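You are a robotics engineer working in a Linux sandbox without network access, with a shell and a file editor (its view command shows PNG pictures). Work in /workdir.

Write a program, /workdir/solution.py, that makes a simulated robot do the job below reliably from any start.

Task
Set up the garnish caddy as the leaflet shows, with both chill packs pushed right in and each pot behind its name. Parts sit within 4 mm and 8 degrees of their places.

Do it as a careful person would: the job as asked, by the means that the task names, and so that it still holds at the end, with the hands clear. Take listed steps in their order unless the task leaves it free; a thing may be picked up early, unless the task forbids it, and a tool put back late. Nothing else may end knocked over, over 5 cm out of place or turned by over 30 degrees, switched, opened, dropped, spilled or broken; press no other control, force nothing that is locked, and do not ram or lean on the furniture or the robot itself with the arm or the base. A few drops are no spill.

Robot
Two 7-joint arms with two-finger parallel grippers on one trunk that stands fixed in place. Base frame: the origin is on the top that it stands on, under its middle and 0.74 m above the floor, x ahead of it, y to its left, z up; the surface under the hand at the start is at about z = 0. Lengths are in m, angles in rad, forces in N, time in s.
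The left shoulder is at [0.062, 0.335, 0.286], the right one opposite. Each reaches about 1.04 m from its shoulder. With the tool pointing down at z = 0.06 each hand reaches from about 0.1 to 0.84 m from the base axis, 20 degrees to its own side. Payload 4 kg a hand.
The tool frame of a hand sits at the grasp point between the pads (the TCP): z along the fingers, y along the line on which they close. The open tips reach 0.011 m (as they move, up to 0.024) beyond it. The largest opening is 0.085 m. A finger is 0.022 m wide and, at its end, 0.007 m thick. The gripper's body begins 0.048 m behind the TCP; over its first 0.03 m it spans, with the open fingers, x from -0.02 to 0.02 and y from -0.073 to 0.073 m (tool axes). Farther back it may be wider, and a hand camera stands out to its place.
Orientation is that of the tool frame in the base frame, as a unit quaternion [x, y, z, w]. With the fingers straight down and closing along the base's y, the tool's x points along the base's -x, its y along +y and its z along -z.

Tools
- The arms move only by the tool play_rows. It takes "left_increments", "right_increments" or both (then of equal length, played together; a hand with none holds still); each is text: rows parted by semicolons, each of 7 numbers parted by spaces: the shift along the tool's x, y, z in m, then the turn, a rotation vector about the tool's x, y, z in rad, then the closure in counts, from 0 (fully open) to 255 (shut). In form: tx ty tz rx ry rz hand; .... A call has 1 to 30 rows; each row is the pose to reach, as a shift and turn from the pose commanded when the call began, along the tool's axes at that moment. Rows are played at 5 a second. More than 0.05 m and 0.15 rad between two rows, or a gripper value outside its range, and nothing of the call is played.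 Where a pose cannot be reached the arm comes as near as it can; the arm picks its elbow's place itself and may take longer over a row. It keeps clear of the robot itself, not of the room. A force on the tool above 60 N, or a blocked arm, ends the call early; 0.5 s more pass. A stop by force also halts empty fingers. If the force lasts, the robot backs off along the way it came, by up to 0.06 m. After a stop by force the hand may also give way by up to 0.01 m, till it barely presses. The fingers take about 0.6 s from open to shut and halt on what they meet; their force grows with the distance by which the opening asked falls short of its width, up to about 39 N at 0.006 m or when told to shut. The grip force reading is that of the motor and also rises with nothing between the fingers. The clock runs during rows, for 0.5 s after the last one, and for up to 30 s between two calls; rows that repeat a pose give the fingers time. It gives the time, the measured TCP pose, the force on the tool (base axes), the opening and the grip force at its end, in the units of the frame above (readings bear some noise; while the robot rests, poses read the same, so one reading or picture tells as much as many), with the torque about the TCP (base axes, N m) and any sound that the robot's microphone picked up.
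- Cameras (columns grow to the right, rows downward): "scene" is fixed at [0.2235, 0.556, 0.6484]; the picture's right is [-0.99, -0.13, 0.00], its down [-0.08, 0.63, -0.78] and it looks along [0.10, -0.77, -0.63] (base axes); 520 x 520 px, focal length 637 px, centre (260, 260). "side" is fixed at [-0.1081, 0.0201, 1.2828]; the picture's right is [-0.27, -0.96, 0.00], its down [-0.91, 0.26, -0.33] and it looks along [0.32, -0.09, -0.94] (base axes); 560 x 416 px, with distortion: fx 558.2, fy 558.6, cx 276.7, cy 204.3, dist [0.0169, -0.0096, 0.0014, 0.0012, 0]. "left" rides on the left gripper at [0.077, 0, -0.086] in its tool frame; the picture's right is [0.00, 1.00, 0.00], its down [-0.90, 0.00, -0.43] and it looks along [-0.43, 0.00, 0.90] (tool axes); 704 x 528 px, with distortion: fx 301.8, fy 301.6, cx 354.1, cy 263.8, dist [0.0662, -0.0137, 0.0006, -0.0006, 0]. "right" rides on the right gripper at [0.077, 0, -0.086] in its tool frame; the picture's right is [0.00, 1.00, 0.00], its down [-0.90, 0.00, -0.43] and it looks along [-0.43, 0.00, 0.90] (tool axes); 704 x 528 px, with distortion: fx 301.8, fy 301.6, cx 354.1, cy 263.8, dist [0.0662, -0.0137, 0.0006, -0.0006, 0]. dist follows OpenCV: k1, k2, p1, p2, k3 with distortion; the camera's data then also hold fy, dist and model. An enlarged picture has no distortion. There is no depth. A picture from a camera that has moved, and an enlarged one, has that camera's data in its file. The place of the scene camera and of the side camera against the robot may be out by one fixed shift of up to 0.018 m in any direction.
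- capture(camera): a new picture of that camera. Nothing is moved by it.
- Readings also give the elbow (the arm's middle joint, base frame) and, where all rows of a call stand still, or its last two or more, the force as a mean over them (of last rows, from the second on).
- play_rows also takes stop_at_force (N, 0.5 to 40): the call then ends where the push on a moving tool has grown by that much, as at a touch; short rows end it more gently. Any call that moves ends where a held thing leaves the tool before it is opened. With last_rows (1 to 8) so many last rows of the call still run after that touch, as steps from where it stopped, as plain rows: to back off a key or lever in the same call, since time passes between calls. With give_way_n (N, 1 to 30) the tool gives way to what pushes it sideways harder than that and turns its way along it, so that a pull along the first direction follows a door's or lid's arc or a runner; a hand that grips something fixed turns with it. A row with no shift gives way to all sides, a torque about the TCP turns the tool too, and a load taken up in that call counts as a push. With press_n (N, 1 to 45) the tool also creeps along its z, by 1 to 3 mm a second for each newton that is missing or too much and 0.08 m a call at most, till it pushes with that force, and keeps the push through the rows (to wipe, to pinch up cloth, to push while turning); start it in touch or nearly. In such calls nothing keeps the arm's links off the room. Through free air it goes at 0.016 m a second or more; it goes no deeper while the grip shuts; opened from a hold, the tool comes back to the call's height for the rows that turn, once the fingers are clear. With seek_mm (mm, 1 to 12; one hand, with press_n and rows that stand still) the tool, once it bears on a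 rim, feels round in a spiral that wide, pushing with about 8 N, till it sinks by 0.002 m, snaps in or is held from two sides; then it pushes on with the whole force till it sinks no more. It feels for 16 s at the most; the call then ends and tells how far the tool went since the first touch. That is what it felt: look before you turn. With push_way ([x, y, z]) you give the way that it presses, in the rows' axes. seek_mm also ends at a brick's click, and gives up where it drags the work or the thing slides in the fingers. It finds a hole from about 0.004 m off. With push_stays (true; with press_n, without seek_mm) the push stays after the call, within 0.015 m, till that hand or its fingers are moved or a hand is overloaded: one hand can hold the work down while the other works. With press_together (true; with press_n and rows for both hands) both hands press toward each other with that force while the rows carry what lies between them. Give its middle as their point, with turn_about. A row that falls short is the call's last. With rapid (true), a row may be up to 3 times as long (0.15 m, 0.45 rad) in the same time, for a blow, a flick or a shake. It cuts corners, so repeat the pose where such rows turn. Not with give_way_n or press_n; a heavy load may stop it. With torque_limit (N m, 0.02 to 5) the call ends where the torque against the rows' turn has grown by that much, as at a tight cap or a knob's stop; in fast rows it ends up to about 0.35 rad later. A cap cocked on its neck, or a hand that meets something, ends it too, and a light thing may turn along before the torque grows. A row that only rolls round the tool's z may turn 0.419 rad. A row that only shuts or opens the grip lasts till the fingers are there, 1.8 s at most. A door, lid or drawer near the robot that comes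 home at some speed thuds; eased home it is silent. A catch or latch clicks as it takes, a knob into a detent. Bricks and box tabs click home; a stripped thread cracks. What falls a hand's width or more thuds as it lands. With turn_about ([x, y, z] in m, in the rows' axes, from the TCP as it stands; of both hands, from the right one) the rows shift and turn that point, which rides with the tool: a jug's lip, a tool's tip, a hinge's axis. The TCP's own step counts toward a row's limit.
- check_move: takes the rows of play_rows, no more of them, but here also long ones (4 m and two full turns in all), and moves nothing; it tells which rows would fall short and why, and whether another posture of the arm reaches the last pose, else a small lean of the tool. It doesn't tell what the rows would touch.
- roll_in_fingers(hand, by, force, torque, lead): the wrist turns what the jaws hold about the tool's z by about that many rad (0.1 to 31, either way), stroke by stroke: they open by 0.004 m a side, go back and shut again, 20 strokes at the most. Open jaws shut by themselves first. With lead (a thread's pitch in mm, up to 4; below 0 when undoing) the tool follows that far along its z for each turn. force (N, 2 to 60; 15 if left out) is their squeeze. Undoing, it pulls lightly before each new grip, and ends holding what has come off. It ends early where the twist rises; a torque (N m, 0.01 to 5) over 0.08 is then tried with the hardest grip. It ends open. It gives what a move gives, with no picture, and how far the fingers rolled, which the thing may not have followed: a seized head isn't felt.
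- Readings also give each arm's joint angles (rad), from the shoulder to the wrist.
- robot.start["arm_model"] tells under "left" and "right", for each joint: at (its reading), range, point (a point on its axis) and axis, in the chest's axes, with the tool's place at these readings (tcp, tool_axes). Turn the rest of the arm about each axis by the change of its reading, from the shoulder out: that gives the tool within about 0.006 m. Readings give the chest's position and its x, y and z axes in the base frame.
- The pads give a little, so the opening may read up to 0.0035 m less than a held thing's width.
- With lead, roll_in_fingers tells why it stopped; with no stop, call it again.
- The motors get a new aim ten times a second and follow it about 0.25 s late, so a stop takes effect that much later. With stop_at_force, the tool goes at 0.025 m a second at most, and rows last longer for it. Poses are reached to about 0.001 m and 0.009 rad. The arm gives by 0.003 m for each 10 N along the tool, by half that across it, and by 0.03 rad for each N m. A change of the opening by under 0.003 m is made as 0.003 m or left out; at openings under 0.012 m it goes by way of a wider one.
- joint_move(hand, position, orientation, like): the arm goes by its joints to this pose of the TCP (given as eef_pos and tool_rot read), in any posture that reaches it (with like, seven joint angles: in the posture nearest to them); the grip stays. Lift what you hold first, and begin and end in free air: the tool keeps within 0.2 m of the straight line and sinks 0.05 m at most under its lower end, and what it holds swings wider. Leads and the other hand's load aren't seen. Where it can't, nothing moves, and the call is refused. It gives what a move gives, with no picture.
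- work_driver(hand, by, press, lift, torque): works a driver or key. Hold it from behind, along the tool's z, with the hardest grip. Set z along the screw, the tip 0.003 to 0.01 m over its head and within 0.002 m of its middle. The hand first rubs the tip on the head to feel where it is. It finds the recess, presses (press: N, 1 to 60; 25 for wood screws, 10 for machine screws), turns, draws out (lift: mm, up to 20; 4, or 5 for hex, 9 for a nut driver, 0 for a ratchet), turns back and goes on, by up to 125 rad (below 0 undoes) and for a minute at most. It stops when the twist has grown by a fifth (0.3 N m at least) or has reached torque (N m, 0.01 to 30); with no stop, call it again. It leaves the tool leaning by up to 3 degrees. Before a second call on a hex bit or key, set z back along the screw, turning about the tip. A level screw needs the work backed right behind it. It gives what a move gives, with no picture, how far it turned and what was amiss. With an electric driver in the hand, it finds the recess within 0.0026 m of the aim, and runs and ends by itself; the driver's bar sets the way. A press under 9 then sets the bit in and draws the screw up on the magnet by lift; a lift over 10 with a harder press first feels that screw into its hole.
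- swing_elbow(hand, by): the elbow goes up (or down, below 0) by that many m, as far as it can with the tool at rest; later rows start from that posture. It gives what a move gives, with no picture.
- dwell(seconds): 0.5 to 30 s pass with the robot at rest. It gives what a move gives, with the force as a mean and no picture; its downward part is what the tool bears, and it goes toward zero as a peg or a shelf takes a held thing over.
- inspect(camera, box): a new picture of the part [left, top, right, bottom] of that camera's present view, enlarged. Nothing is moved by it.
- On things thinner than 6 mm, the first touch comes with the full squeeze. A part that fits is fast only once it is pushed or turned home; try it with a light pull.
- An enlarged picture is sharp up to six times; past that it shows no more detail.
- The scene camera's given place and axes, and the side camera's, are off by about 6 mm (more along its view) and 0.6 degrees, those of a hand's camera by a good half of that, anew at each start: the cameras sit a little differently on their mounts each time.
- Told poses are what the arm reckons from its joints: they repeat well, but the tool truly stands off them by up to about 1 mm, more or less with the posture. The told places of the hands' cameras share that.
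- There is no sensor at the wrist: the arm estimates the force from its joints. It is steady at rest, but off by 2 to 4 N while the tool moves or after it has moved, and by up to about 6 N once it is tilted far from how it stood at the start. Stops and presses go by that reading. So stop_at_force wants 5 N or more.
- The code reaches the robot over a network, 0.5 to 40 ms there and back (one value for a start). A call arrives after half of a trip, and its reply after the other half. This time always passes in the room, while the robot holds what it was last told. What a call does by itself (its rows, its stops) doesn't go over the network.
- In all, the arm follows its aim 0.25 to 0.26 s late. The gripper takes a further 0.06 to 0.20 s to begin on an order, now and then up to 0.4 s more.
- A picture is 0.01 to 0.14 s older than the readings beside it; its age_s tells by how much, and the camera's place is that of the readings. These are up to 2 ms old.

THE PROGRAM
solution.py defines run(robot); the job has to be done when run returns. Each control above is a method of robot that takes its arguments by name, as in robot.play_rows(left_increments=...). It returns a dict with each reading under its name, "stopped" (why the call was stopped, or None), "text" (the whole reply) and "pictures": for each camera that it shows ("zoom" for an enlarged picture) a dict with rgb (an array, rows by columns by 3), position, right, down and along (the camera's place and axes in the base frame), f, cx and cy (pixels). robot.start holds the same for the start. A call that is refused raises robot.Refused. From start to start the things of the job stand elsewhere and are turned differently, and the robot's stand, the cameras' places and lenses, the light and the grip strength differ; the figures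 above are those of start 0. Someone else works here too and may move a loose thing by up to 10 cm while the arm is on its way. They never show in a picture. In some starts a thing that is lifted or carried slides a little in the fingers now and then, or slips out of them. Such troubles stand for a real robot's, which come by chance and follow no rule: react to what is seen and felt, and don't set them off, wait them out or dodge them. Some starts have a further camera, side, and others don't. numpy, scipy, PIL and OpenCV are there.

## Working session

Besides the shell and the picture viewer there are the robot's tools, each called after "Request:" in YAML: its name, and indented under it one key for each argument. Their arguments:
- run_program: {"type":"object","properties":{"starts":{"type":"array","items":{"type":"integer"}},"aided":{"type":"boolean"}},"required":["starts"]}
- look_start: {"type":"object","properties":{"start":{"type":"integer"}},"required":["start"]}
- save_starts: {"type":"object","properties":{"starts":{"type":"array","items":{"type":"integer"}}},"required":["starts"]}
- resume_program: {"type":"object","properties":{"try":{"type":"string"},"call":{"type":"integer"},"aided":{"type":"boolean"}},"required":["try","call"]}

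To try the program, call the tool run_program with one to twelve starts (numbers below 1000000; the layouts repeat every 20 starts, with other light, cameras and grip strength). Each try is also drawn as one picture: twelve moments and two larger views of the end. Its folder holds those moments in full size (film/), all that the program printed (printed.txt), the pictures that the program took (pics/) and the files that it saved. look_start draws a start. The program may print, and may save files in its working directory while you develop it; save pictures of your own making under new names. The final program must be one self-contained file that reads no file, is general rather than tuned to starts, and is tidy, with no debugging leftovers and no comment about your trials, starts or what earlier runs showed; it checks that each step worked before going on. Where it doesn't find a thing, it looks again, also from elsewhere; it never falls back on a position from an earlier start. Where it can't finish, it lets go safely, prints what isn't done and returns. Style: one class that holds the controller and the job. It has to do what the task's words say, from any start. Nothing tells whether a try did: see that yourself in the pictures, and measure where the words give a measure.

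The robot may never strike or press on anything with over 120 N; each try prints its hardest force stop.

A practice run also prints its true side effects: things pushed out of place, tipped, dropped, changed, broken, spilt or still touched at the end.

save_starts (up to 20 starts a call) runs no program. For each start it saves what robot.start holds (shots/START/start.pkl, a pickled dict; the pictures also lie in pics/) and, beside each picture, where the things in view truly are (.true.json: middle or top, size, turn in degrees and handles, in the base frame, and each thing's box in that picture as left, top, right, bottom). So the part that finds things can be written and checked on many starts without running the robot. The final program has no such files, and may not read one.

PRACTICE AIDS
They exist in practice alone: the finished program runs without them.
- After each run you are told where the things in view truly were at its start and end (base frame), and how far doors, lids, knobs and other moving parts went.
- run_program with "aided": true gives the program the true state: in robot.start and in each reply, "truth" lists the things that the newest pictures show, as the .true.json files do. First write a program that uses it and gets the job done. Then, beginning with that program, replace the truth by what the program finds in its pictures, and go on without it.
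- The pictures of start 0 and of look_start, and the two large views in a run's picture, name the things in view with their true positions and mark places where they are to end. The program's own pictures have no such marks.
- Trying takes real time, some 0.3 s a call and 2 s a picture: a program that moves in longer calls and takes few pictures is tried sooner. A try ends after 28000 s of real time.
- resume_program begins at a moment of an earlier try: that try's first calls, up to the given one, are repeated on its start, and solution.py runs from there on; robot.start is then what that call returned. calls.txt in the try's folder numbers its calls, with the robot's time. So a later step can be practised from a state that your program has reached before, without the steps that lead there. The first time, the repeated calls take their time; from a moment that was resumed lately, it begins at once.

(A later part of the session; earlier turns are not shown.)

View /workdir/tmp/m.png

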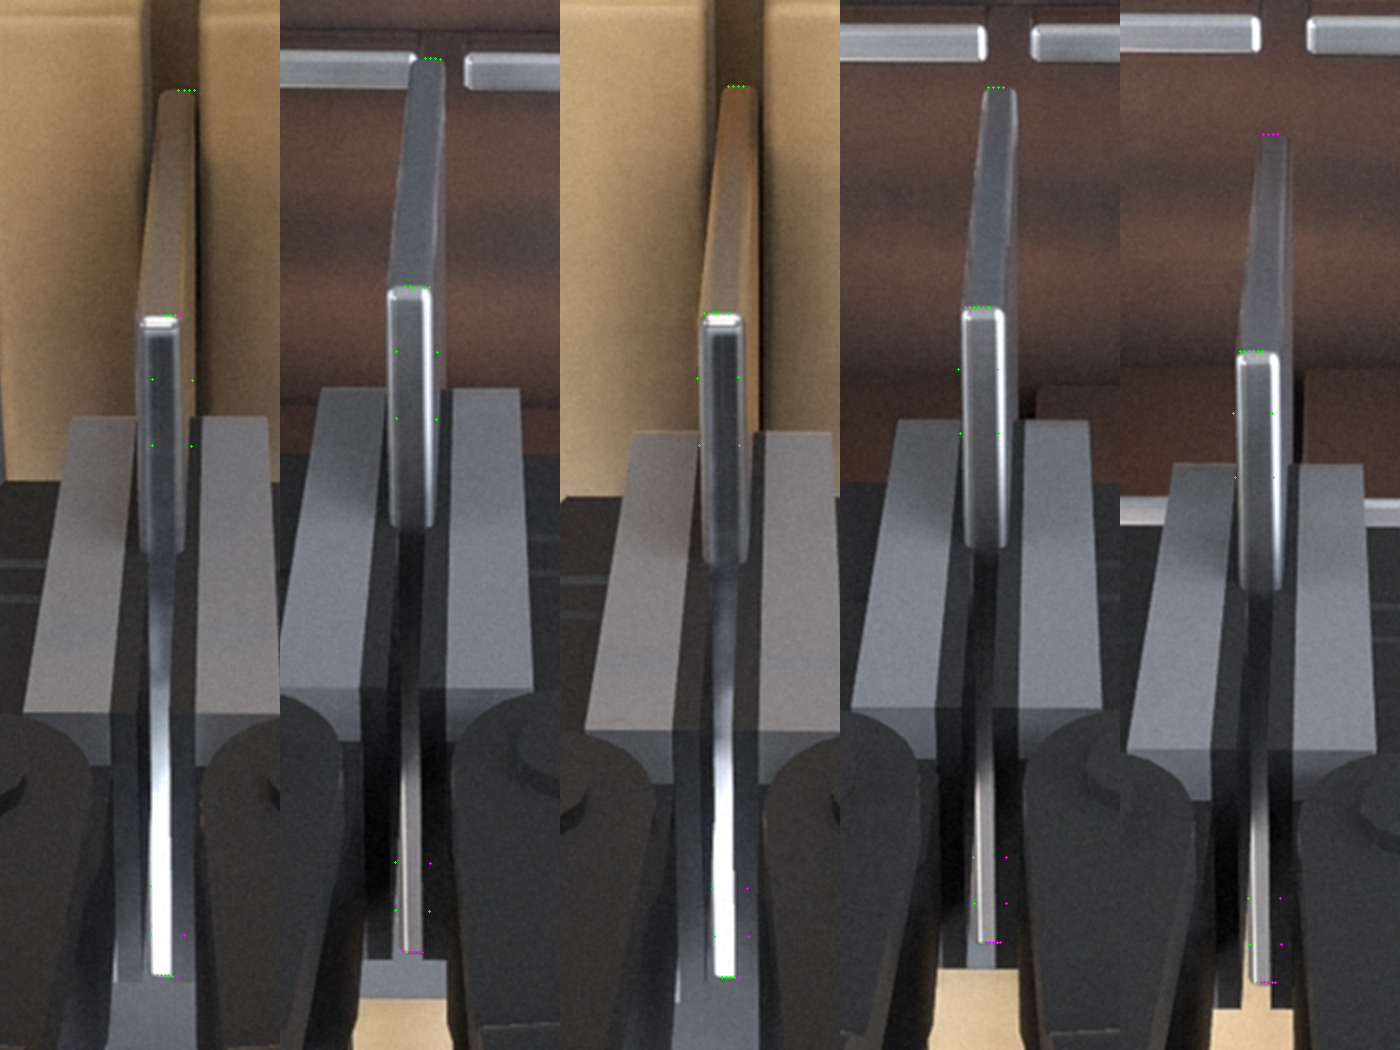

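```bash
cd /workdir; ls; ls tmp runs; wc -l src/*; cat mk.sh; cat src/a_head.py
```

```text
__pycache__
base.py
e1.py
e2.py
e3.py
e4.py
kin.py
mk.sh
pics
runs
shots
solution.py
src
start0
tmp
z.py
runs:
002_start0
003_start4
004_start0
005_start0
006_start0
007_start0
008_start0
009_start1
009_start12
009_start18
009_start21
009_start26
009_start6
009_start8
009_start9
010_start1
011_start0

tmp:
cal2.py
col.py
ed.py
geo.py
lg.sh
m.png
m.py
m1.png
m2.png
mont.py
mr.npy
off.py
orth.py
orth2.py
ov.py
p1.py
pv.py
reg.py
st.py
t1.py
t2.py
t3.py
t4.py
t5.py
t6.py
xr.npy
  571 src/a_head.py
  731 src/b_job.py
   75 src/c_dev.py
 1377 total
#!/bin/bash
cd /workdir/src; if [ "$1" = final ]; then cat a_head.py b_job.py > ../solution.py; else cat a_head.py b_job.py c_dev.py $1 > ../solution.py; fi
python3 -m py_compile ../solution.py && wc -l ../solution.py
"""Set up the garnish caddy as its leaflet shows.

Lengths are in mm and angles in degrees, except where they pass to or from the robot. A pose is
a 4x4 matrix in the base frame. A thing's own frame sits at the middle of its underside; the
caddy's x runs toward its ring and its y toward its back.
"""
import contextlib
import itertools
from types import SimpleNamespace as Record

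import cv2
import numpy as np
from numpy.linalg import inv, norm
from scipy.optimize import least_squares
from scipy.spatial.transform import Rotation

HANDS = ('left', 'right')
BOARD_TOP = 12.0
UP = np.array([0.0, 0.0, 1.0])


# ---------------------------------------------------------------- geometry

def frame(x=0.0, y=0.0, z=0.0, yaw=0.0, pitch=0.0, roll=0.0):
    pose = np.eye(4)
    pose[:3, :3] = Rotation.from_euler('ZYX', [yaw, pitch, roll], degrees=True).as_matrix()
    pose[:3, 3] = x, y, z
    return pose


def apply(pose, points):
    return np.asarray(points) @ pose[:3, :3].T + pose[:3, 3]


def shifted(pose, shift):
    pose = pose.copy()
    pose[:3, 3] += shift
    return pose


def turned(pose, turn):
    """The pose turned about its own origin by a rotation vector in base axes."""
    pose = pose.copy()
    pose[:3, :3] = Rotation.from_rotvec(turn, degrees=True).as_matrix() @ pose[:3, :3]
    return pose


def difference(pose, origin):
    """Shift and rotation vector, in base axes, that take origin to pose."""
    turn = Rotation.from_matrix(pose[:3, :3] @ origin[:3, :3].T).as_rotvec(degrees=True)
    return pose[:3, 3] - origin[:3, 3], turn


def unit(vectors):
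    return vectors / np.maximum(norm(vectors, axis=-1, keepdims=True), 1e-9)


def dot(a, b):
    return (a * b).sum(-1)


def wrap(angle):
    return (angle + 180) % 360 - 180


def yaw_of(pose):
    return np.degrees(np.arctan2(pose[1, 0], pose[0, 0]))


def grid(*axes):
    return np.stack(np.meshgrid(*axes, indexing='ij'), -1).reshape(-1, len(axes)).astype(float)


def box(half_x, half_y, bottom, top, x=0.0, y=0.0):
    return [[x - half_x, y - half_y, bottom], [x + half_x, y + half_y, top]]


def walls(half_x, half_y, thick, bottom, top):
    return [wall for side in (-1, 1) for wall in (
        box(half_x, thick / 2, bottom, top, y=side * (half_y - thick / 2)),
        box(thick / 2, half_y, bottom, top, x=side * (half_x - thick / 2)))]


def skin(boxes, spacing=6.0):
    """Points that cover the surfaces of boxes."""
    points = []
    for low, high in np.asarray(boxes, float):
        full = grid(*(np.linspace(a, b, int((b - a) / spacing) + 2) for a, b in zip(low, high)))
        points.append(full[((full == low) | (full == high)).any(1)])
    return np.vstack(points)


def gap_to(points, pose, boxes):
    """Distance of each point from the nearest of the boxes at pose, below 0 inside one."""
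    local = apply(inv(pose), points)[..., None, :]
    excess = np.maximum(boxes[:, 0] - local, local - boxes[:, 1])
    return (norm(np.maximum(excess, 0), axis=-1) + np.minimum(excess.max(-1), 0)).min(-1)


def shaded(points, eye, pose, boxes):
    """Which points the boxes at pose hide from the eye."""
    back = inv(pose)
    local = apply(back, points)
    ray = unit(apply(back, eye) - local)[:, None] + 1e-9
    near = (boxes[:, 0] + 0.3 - local[:, None]) / ray
    far = (boxes[:, 1] - 0.3 - local[:, None]) / ray
    enter, leave = np.minimum(near, far).max(-1), np.maximum(near, far).min(-1)
    return (leave > np.maximum(enter, 1.0)).any(1)


# ---------------------------------------------------------------- the arms and grippers

DOWN = np.diag([-1.0, 1.0, -1.0, 1.0])


def tip_reach(opening):
    """How far the fingertips stand beyond the TCP."""
    return 24 - 57.15 + np.sqrt(57.15 ** 2 - (opening / 2 - 5.8) ** 2)


def finger_boxes(opening):
    tip, inner = tip_reach(opening), opening / 2
    boxes = [box(20, 73, -78, -48)]
    for side in (-1, 1):
        boxes += [box(11, 3.7, tip - 38, tip, y=side * (inner + 3.7)),
                  box(11, 5, tip - 24, tip - 8, y=side * (inner + 7)),
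                  box(13.5, 7.5, tip - 70, tip - 24, y=side * (inner + 8.5)),
                  box(15, 9, tip - 72, tip - 43, y=side * (inner + 22))]
    return np.array(boxes)


WRIST_BOXES = np.array([box(45, 60, -220, -78), box(30, 45, -130, -72, x=70)], float)


def hand_skin(opening):
    return np.vstack([skin(finger_boxes(opening), 5), skin(WRIST_BOXES, 20)])


def grip(width, tip_height, yaw=0.0, y=0.0):
    """How a thing is taken: its width between the pads and the tool's pose in its frame."""
    return {'width': width, 'grip': frame(0, y, tip_height + tip_reach(width), yaw) @ DOWN}


def pose_from(position, axes):
    pose = np.eye(4)
    pose[:3, :3] = Rotation.from_matrix(axes).as_matrix()
    pose[:3, 3] = np.asarray(position) * 1000
    return pose


def arm_from(start, hand):
    model = start['arm_model'][hand]
    chest = pose_from(start['chest position'], np.transpose(start['chest axes']))
    points = apply(chest, np.array(model['point']) * 1000)
    return Record(at=np.array(model['at']), limits=np.array(model['range']), points=points,
                  axes=unit(np.array(model['axis']) @ chest[:3, :3].T), shoulder=points[1],
                  tool=chest @ pose_from(model['tcp'], np.transpose(model['tool_axes'])),
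                  side=1 if hand == 'right' else -1)


def arm_at(arm, joints):
    """The tool's pose at these joint angles (rad), and the joints' places and axes."""
    moved, points, axes = np.eye(4), [], []
    for point, axis, angle in zip(arm.points, arm.axes, joints - arm.at):
        points.append(apply(moved, point))
        axes.append(moved[:3, :3] @ axis)
        link = np.eye(4)
        link[:3, :3] = cv2.Rodrigues(axis * angle)[0]
        link[:3, 3] = point - link[:3, :3] @ point
        moved = moved @ link
    return moved @ arm.tool, np.array(points), np.array(axes)


def wrist_from_shoulder(arm, tool):
    return apply(tool, [0, 0, -310]) - arm.shoulder


def heading(arm, tool):
    x, y, _ = wrist_from_shoulder(arm, tool)
    return np.degrees(np.arctan2(y, x))


def posture(arm, tool):
    """Joint angles (rad) that reach a pose with the elbow straight up, where it stays clear of
    the room; None if there are none with a margin."""
    if not 252 < norm(wrist_from_shoulder(arm, tool)) < 722:
        return None
    way = heading(arm, tool)
    roll = wrap(180 + arm.side * (yaw_of(tool @ DOWN) - way))
    joints = np.radians([arm.side * way, 17, 0, 97, 0, 63, roll])
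    free = [0, 1, 3, 4, 5, 6]
    for _ in range(30):
        pose, points, axes = arm_at(arm, joints)
        shift, turn = difference(tool, pose)
        error = np.r_[shift / 1000, np.radians(turn)]
        if np.abs(error).max() < 1e-3:
            joints[6] = np.radians(wrap(np.degrees(joints[6])))
            inside = (joints > arm.limits[:, 0] + 0.03) & (joints < arm.limits[:, 1] - 0.03)
            return joints if inside.all() and abs(joints[6]) < 2.75 else None
        slopes = np.c_[np.cross(axes, pose[:3, 3] - points) / 1000, axes][free].T
        change = slopes.T @ np.linalg.solve(slopes @ slopes.T + 1e-5 * np.eye(6), error)
        joints[free] += change * min(1, 0.4 / np.abs(change).max())
    return None


# ---------------------------------------------------------------- what the things look like
# An edge sample holds six vectors: its place; the edge's direction; the normals of the two faces
# that meet there; the mix of R, G and B that drops by about 1 across it; and three traits: that
# it shows whenever its first face does (else only in the outline), the radius by which it is
# rounded off, and that it mirrors things and so may be any change of colour.

def rounded(half_x, half_y, radius=0.0, x=0.0, y=0.0, steps=4):
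    """Corners of a rounded rectangle, counter-clockwise."""
    corners = []
    for quarter, (sx, sy) in enumerate([(1, 1), (-1, 1), (-1, -1), (1, -1)]):
        for angle in np.radians(90 * quarter + np.linspace(0, 90, steps + 1)):
            corners.append([x + sx * (half_x - radius) + radius * np.cos(angle),
                            y + sy * (half_y - radius) + radius * np.sin(angle)])
    corners = np.array(corners)
    return corners[norm(corners - np.roll(corners, 1, 0), axis=1) > 1e-6]


def circle(radius, x=0.0):
    return rounded(radius, radius, radius, x, steps=8)


def edge(start, end, first, second, mix, spacing, traits=(0, 0, 0), least=1):
    start, end = np.asarray(start, float), np.asarray(end, float)
    count = max(least, round(norm(end - start) / spacing))
    return [[start + (k + 0.5) / count * (end - start), unit(end - start), first, second, mix,
             traits] for k in range(count)]


def sides_of(corners, height):
    corners = np.c_[corners, np.full(len(corners), height)]
    ends = np.roll(corners, -1, 0)
    return zip(corners, ends, unit(np.cross(ends - corners, UP)))


def outline(corners, bottom, top, mix, spacing=3.0, bevels=(0, 0)):
    """Edges of an upright prism, with the radii of those on top and, if given, underneath."""
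    sides, rise, samples = list(sides_of(corners, top)), UP * (top - bottom), []
    for (start, end, out), (_, _, before) in zip(sides, sides[-1:] + sides):
        samples += edge(start - rise, start, before, out, mix, spacing)
        for drop, normal, bevel in zip((0, rise), (UP, -UP), bevels):
            samples += edge(start - drop, end - drop, normal, out, mix, spacing, (0, bevel, 0))
    return samples


def face(corners, height, mix, spacing=3.0, least=1, hole=False):
    """Edges of a level face that is brighter than what is seen around it."""
    return [sample for start, end, out in sides_of(corners, height) for sample in
            edge(start, end, UP, -out if hole else out, mix, spacing, (1, 0, 0), least)]


def shape(edges, boxes, tint, patch, **more):
    """tint: ranges of hue, saturation and value; patch: middle and radius of what is so tinted;
    turns: those that leave the thing looking the same; rests: the ways it can lie."""
    boxes = np.array(boxes, float)
    low, high = boxes[:, 0].min(0), boxes[:, 1].max(0)
    return Record(**{'edges': np.array(edges, float), 'boxes': boxes, 'skin': skin(boxes),
                     'middle': (low + high) / 2, 'half': (high - low) / 2,
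                     'radius': norm(high - low) / 2, 'tint': tint,
                     'patch': patch, 'opaque': True, 'turns': [frame()], 'rests': [frame()],
                     **more})


METAL = np.array([0.0, 0.2, 0.8]) / 90
DARK = np.array([0.0, -0.5, -0.5]) / 50
SLOTS = (-53.6, 0.0, 53.6)
CELLS = (-80.4, -26.8, 26.8, 80.4)
BAYS = (-54.5, 54.5)
RING = 140.0
LINER_TOP = 55.5


def caddy_shape():
    edges = outline(rounded(113.7, 33.5), 6, 50, DARK, 6, [0])
    ends = [-109.7] + [slot + side * 2.1 for slot in SLOTS for side in (-1, 1)] + [109.7]
    for side in (-1, 1):
        strips = [rounded((b - a) / 2, 1.73, 0, (a + b) / 2, side * 27.32)
                  for a, b in zip(ends[::2], ends[1::2])]
        for strip in strips + [rounded(1.9, 24.5, 0, side * 107.75)]:
            edges += face(strip, LINER_TOP, METAL, 5, least=2)
    edges += face(circle(19, RING), 24, METAL) + face(circle(16.4, RING), 24, METAL, hole=True)
    boxes = ([box(113.7, 33.5, 0, 28), box(18, 18, 0, 23, RING)]
             + walls(113.7, 33.5, 4.1, 28, 50) + walls(109.7, 29.05, 3.5, 28, LINER_TOP))
    return shape(edges, boxes, ((-40, 40), (0.12, 0.7), (15, 95)), (0, 0, 35, 90))


def pack_shape():
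    mix = np.array([-1.0, 0.0, 1.0]) / 110
    edges = outline(rounded(49.5, 31, 6, y=12), 0, 16, mix, 3, (1.2, 1.2))
    edges = [sample for sample in edges if abs(sample[0][0]) > 13 or sample[0][1] > 0]
    edges += [sample for sample in outline(rounded(12, 12, y=-31), 0, 16, mix, 2)
              if sample[0][1] < -20]
    return shape(edges, [box(49.5, 31, 0, 16, y=12), box(12, 12, 0, 16, y=-31)],
                 ((195, 235), (0.35, 1), (70, 400)), (0, 9, 12, 40),
                 **grip(24, 2, yaw=-90, y=-35))


def pot_shape(mix, *tint):
    return shape(outline(rounded(24, 24, 4.5), 0, 50, mix, 3, (0.8, 1.5)),
                 [box(24, 24, 0, 50)], tint, (0, 0, 25, 27), turns=[frame(yaw=a) for a in (0, 90, 180, 270)],
                 **grip(48, 32))


def cup_shape():
    mix = np.array([1.0, 0.0, -1.0]) / 65
    edges = outline(circle(14.65), 0, 46, mix)
    edges += face(circle(13.3), 46, np.array([0.4, 0.6, 0.0]) / 70, hole=True)
    return shape(edges, [box(14.7, 14.7, 0, 68)], ((2, 28), (0.5, 1), (35, 260)), (0, 0, 23, 18),
                 turns=[frame(yaw=a) for a in range(0, 360, 15)], **grip(29.3, 29))


def divider_shape():
    """Between the fingers its top mirrors the dark hand, and little but its corners shows."""
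    corners, mix = [], np.ones(3) / 90
    for side in (-1, 1):
        out, y = np.array([0, side, 0]), side * 29
        corners += edge([-0.9, y, 44], [0.9, y, 44], UP, out, METAL, 0.3, (1, 0.2, 0))
        corners += edge([-0.9, y, 0], [0.9, y, 0], out, -UP, mix, 0.4, (1, 0.3, 1))
        for x in (-1.3, 1.3):
            corners += edge([x, y - side * 2, 44], [x, y - side * 12, 44], UP, [np.sign(x), 0, 0],
                            mix, 5, (1, 0, 1))
    divider = shape(face(rounded(1.3, 29), 44, METAL, 2, least=3), [box(1.3, 29, 0, 44)],
                    ((-40, 320), (0, 0.3), (110, 400)), (0, 0, 22, 24),
                    turns=[frame(), frame(yaw=180)], **grip(2.6, 24, yaw=90))
    divider.in_hand = Record(**{**vars(divider), 'edges': np.array(corners, float)})
    return divider


def hood_shape():
    edges = face(rounded(113.5, 33), 38, np.array([-0.2, 0.8, 0.2]) / 25, 4)
    edges += outline(circle(10.6), 38, 58, np.array([0.7, 0.3, -1.0]) / 90, 5, [0])
    return shape(edges, [box(113.5, 33, 0, 38), box(10.5, 10.5, 38, 59)],
                 ((25, 58), (0.5, 1), (50, 400)), (0, 0, 55, 11), opaque=False,
                 turns=[frame(), frame(yaw=180)], **grip(22, 42, yaw=90))


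def block_shape():
    return shape(outline(rounded(40, 50), 0, 20, np.array([1.0, 0.0, -1.0]) / 70),
                 [box(40, 50, 0, 20)], ((18, 45), (0.25, 0.62), (80, 260)), (0, 0, 15, 45),
                 turns=[frame(), frame(yaw=180)])


def board_shape():
    return shape(face(rounded(290, 160), 0, np.array([-1.0, 0.0, 1.0]) / 70, 10),
                 [box(290, 160, -BOARD_TOP, 0)], ((-40, 320), (0, 0.2), (50, 140)), (0, 0, 0, 200))


def in_hand(shape):
    return getattr(shape, 'in_hand', shape)


SHAPES = {
    'caddy': caddy_shape(), 'chill pack': pack_shape(), 'divider': divider_shape(),
    'cherry pot': pot_shape(np.array([1.0, -1.0, 0.0]) / 90, (-20, 6), (0.42, 1), (45, 300)),
    'olive pot': pot_shape(np.array([-0.6, 1.0, -0.4]) / 50, (60, 150), (0.35, 1), (35, 260)),
    'lemon pot': pot_shape(np.array([0.3, 0.7, -1.0]) / 130, (38, 62), (0.45, 1), (100, 400)),
    'onion pot': pot_shape(np.array([0.2, 0.3, 0.5]) / 70, (-40, 320), (0, 0.25), (130, 400)),
    'pick cup': cup_shape(), 'hood': hood_shape(), 'block': block_shape(), 'board': board_shape()}


# ---------------------------------------------------------------- pictures
# A view holds a picture, balanced so that the board reads (100, 100, 100), with its camera.

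def project(view, points):
    """Pixel places of points; far outside the picture where the camera can't see them."""
    local = apply(inv(view.camera), points)
    depth = np.maximum(local[..., 2], 1e-3)
    x, y = local[..., 0] / depth, local[..., 1] / depth
    square = x * x + y * y
    k1, k2, p1, p2 = view.dist[:4]
    gain = 1 + k1 * square + k2 * square ** 2
    pixels = np.stack([x * gain + 2 * p1 * x * y + p2 * (square + 2 * x * x),
                       y * gain + 2 * p2 * x * y + p1 * (square + 2 * y * y)], -1)
    return np.where(square[..., None] < 2.6, pixels * view.focus + view.centre, -1e3)


def colours(view, points):
    """Colours seen at points, NaN outside the picture."""
    pixels = project(view, points).astype(np.float32)
    if not pixels.size:
        return np.zeros(pixels.shape[:-1] + (3,), np.float32)
    rows = pixels.reshape(-1, pixels.shape[-2], 2)
    found = cv2.remap(view.rgb, rows, None, cv2.INTER_LINEAR, borderValue=(np.nan,) * 3)
    return found.reshape(pixels.shape[:-1] + (3,))


def tinted(rgb, tint):
    hsv = cv2.cvtColor(np.nan_to_num(rgb).reshape(1, -1, 3), cv2.COLOR_RGB2HSV).reshape(rgb.shape)
    hsv[..., 0] = (hsv[..., 0] + 40) % 360 - 40
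    low, high = np.array(tint).T
    return ((hsv >= low) & (hsv <= high)).all(-1)


def in_sight(view, points, blockers):
    """Which points are in the picture and behind none of the blockers (pose, boxes)."""
    pixels = project(view, points)
    seen = ((pixels > 2) & (pixels < np.array(view.rgb.shape[1::-1]) - 3)).all(-1)
    for pose, boxes in [(view.tool, finger_boxes(view.opening))] + blockers:
        seen[seen] = ~shaded(points[seen], view.camera[:3, 3], pose, boxes)
    return seen


def edges_seen(view, shape, pose, blockers):
    """Places, outward directions and colour mixes of the edge samples that should show, and
    their share of those that face the camera."""
    points = apply(pose, shape.edges[:, 0])
    along, first, second = (shape.edges[:, k] @ pose[:3, :3].T for k in (1, 2, 3))
    always, bevel, mirror = shape.edges[:, 5].T[..., None]
    ray = unit(view.camera[:3, 3] - points)
    facing = np.where(always[:, 0], dot(first, ray) > 0.15,
                      (dot(first, ray) > 0) != (dot(second, ray) > 0))
    facing &= norm(np.cross(along, ray), axis=1) > 0.25
    outward = unit(np.cross(along, ray))
    outward *= np.sign(dot(outward, second + first * (1 - always)))[:, None]
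    points += bevel * (outward - first - second)
    seen = facing.copy()
    own = [(pose, shape.boxes)] if shape is SHAPES['caddy'] else []
    seen[facing] = in_sight(view, points[facing], blockers + own)
    mixes = np.c_[shape.edges[:, 4], mirror]
    return points[seen], outward[seen], mixes[seen], seen.sum() / max(facing.sum(), 1)


def contrast(change, mixes):
    """How strongly changes of colour, from outside to inside, speak for edges."""
    weighted = np.nan_to_num(change) * mixes[..., :3]
    return np.where(mixes[..., 3], np.abs(weighted).sum(-1), weighted.sum(-1))


def match(view, points, outward, mixes, reach):
    """For each edge sample: how far out the edge is seen, its strength, and a pixel's size."""
    pixel = norm(points - view.camera[:3, 3], axis=1) / view.focus[0]
    step = np.maximum(reach / 10, 0.55 * pixel)
    places = np.arange(-15, 16)
    line = points[:, None] + (step[:, None] * places)[..., None] * outward[:, None]
    taps = np.arange(-4, 5)
    kernel = -taps * np.exp(-0.5 * (taps / 1.4) ** 2)
    windows = np.lib.stride_tricks.sliding_window_view(colours(view, line), len(taps), axis=1)
    drop = contrast(windows @ kernel / kernel[:4].sum(), mixes[:, None])
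    before, here, after = drop[:, :-2], drop[:, 1:-1], drop[:, 2:]
    offsets = step[:, None] * places[5:-5]
    nearness = np.exp(-(offsets / np.maximum(reach, 2 * pixel)[:, None]) ** 2)
    merit = np.sqrt(np.clip(here, 0, 1.5)) * nearness * ((here >= before) & (here > after))
    best = np.arange(len(points)), merit.argmax(1)
    bend = np.minimum(before[best] - 2 * here[best] + after[best], -1e-6)
    between = np.clip(0.5 * (before[best] - after[best]) / bend, -1, 1)
    return offsets[best] + between * step, here[best] * (merit[best] > 0), pixel


def fit(views, shape, pose, blockers, spread, reach=6.0, axes=np.eye(3), prior=None):
    """Fit a pose to the edges in views. spread is how far it may be expected to shift along and
    turn about the axes. Gives the pose, the share of the edges in sight that were found
    (support), and the share that was in sight."""
    prior = pose if prior is None else prior
    stiffness = np.diag(1 / np.square(spread))
    reaches = [max(reach * 0.7 ** k, 0.9) for k in range(int(np.log(reach / 0.9) / 0.357) + 4)]
    for reach in reaches:
        slopes, offsets, weights, found, shares = [], [], [], [], []
        middle = apply(pose, shape.middle)
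        for view in views:
            points, outward, mixes, share = edges_seen(view, shape, pose, blockers)
            offset, strength, pixel = match(view, points, outward, mixes, reach)
            slopes.append(np.c_[outward @ axes,
                                np.radians(np.cross(points - middle, outward)) @ axes])
            offsets.append(offset)
            weights.append(np.clip((strength - 0.08) / 0.25, 0, 1) / (0.25 + pixel ** 2))
            found.append((strength > 0.15) & (np.abs(offset) < 0.5 + 0.9 * pixel))
            shares.append(share)
        slopes, offsets, weights, found = map(np.concatenate, (slopes, offsets, weights, found))
        if len(found) < 8:
            return Record(pose=prior, support=0.0, share=0.0)
        away = np.r_[(middle - apply(prior, shape.middle)) @ axes,
                     difference(pose, prior)[1] @ axes]
        change = np.zeros(6)
        for scale in reach * np.array([0.6, 0.3, 0.2]):
            trust = weights / (1 + ((offsets - slopes @ change) / scale) ** 2) / max(reach, 1)
            change = np.linalg.solve(slopes.T @ (slopes * trust[:, None]) + stiffness,
                                     slopes.T @ (trust * offsets) - stiffness @ away)
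        pose = turned(pose, axes @ change[3:])
        pose = shifted(pose, middle + axes @ change[:3] - apply(pose, shape.middle))
    return Record(pose=pose, support=found.mean(), share=max(shares))


def scan(view, shape, poses, shifts, blockers, width):
    """Try all the poses with all the shifts; gives (score, pose) for each pose, best first."""
    results = []
    for pose in poses:
        points, outward, mixes, _ = edges_seen(view, shape, pose, blockers)
        every = slice(None, None, len(points) // 70 + 1)
        points, outward, mixes = points[every] + shifts[:, None], outward[every], mixes[every]
        if len(outward) >= 8:
            inside, outside = (colours(view, points + side * width * outward) for side in (-1, 1))
            score = np.clip(contrast(inside - outside, mixes), -0.2, 0.6).mean(1)
            results.append((score.max(), shifted(pose, shifts[score.argmax()])))
    return sorted(results, key=lambda result: -result[0])


def patches(view, shape, height, region, blockers, count=4):
    """Places at a height, within region (pose, half sizes), where the shape's tint shows."""
    pose, (half_x, half_y) = region
    xs, ys = np.arange(-half_x, half_x, 3), np.arange(-half_y, half_y, 3)
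    points = apply(pose, grid(xs, ys, [0]))
    points[:, 2] = height
    mask = tinted(colours(view, points.reshape(len(xs), len(ys), 3)), shape.tint).ravel()
    mask[mask] = in_sight(view, points[mask], blockers)
    mask = mask.reshape(len(xs), len(ys)).astype(np.float32)
    sigma = shape.patch[3] / 3
    blob = (cv2.GaussianBlur(mask, (0, 0), 0.6 * sigma, borderType=cv2.BORDER_CONSTANT)
            - 0.6 * cv2.GaussianBlur(mask, (0, 0), 1.4 * sigma, borderType=cv2.BORDER_CONSTANT))
    peaks = np.flatnonzero((blob == cv2.dilate(blob, np.ones((9, 9)))) & (blob > 0.1))
    return points[sorted(peaks, key=lambda k: -blob.flat[k])[:count]]


def tint_share(view, shape, pose, blockers):
    """How much of the thing's patch shows its tint."""
    radius = min(shape.patch[3], 30) * 0.6
    points = apply(pose, grid(*[np.linspace(-radius, radius, 7)] * 2, [0]) + shape.patch[:3])
    points = points[in_sight(view, points, blockers)]
    return tinted(colours(view, points), shape.tint).mean() if len(points) else 0.0


ON_TOP = np.array([20, 20, 0.4, 0.03, 0.03, 20])


def search(view, shape, region, blockers, level=BOARD_TOP):
    """All likely poses of a shape that rests at a level, best first."""
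    stride = min(15.0, np.degrees(7 / shape.radius))
    reach = min(0.5 * shape.patch[3], 30)
    shifts = grid(*[np.arange(-reach, reach + 1, 3)] * 2, [0])
    results = []
    for index, rest in enumerate(shape.rests):
        patch = apply(rest, shape.patch[:3])
        yaws = np.arange(0, 360 / (1 if index else len(shape.turns)), stride)
        for place in patches(view, shape, level + patch[2], region, blockers):
            poses = [frame(*place, yaw) @ shifted(rest, -patch) for yaw in yaws]
            for _, pose in scan(view, shape, poses, shifts, blockers, 2.5)[:2]:
                found = fit([view], shape, pose, blockers, ON_TOP, 5)
                found.merit = (found.support * min(1, found.share / 0.6)
                               * min(1, tint_share(view, shape, found.pose, blockers) / 0.4))
                found.level, found.holder = poses[0][2, 3], None
                results.append(found)
    return sorted(results, key=lambda found: -found.merit)


def lens_of(shot):
    return {'focus': np.array([shot['f'], shot.get('fy', shot['f'])]),
            'centre': np.array([shot['cx'], shot['cy']]) - 0.5,
            'dist': shot.get('dist', np.zeros(5))}


def solve_mount(sightings):
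    """The correction to a hand camera's told place that makes all its sightings of the caddy
    (told camera pose, caddy pose seen from it) agree; also the caddy's pose and the misfits."""
    corners = grid([-100, 100], [-27, 27], [LINER_TOP])
    seen = [(told, apply(inv(told) @ pose, corners)) for told, pose in sightings]

    def misfit(x):
        mount, caddy = frame(*x[:6]), apply(frame(x[6], x[7], BOARD_TOP, x[8]), corners)
        return np.ravel([apply(told @ mount, local) - caddy for told, local in seen])

    first = sightings[0][1]
    best = least_squares(lambda x: np.r_[misfit(x), x[:3] / 20, x[3:6] / 2],
                         np.r_[np.zeros(6), first[:2, 3], yaw_of(first)], loss='soft_l1')
    x = best.x
    worst = np.abs(misfit(x)).reshape(len(seen), -1).max(1)
    return frame(*x[:6]), frame(x[6], x[7], BOARD_TOP, x[8]), worst
```

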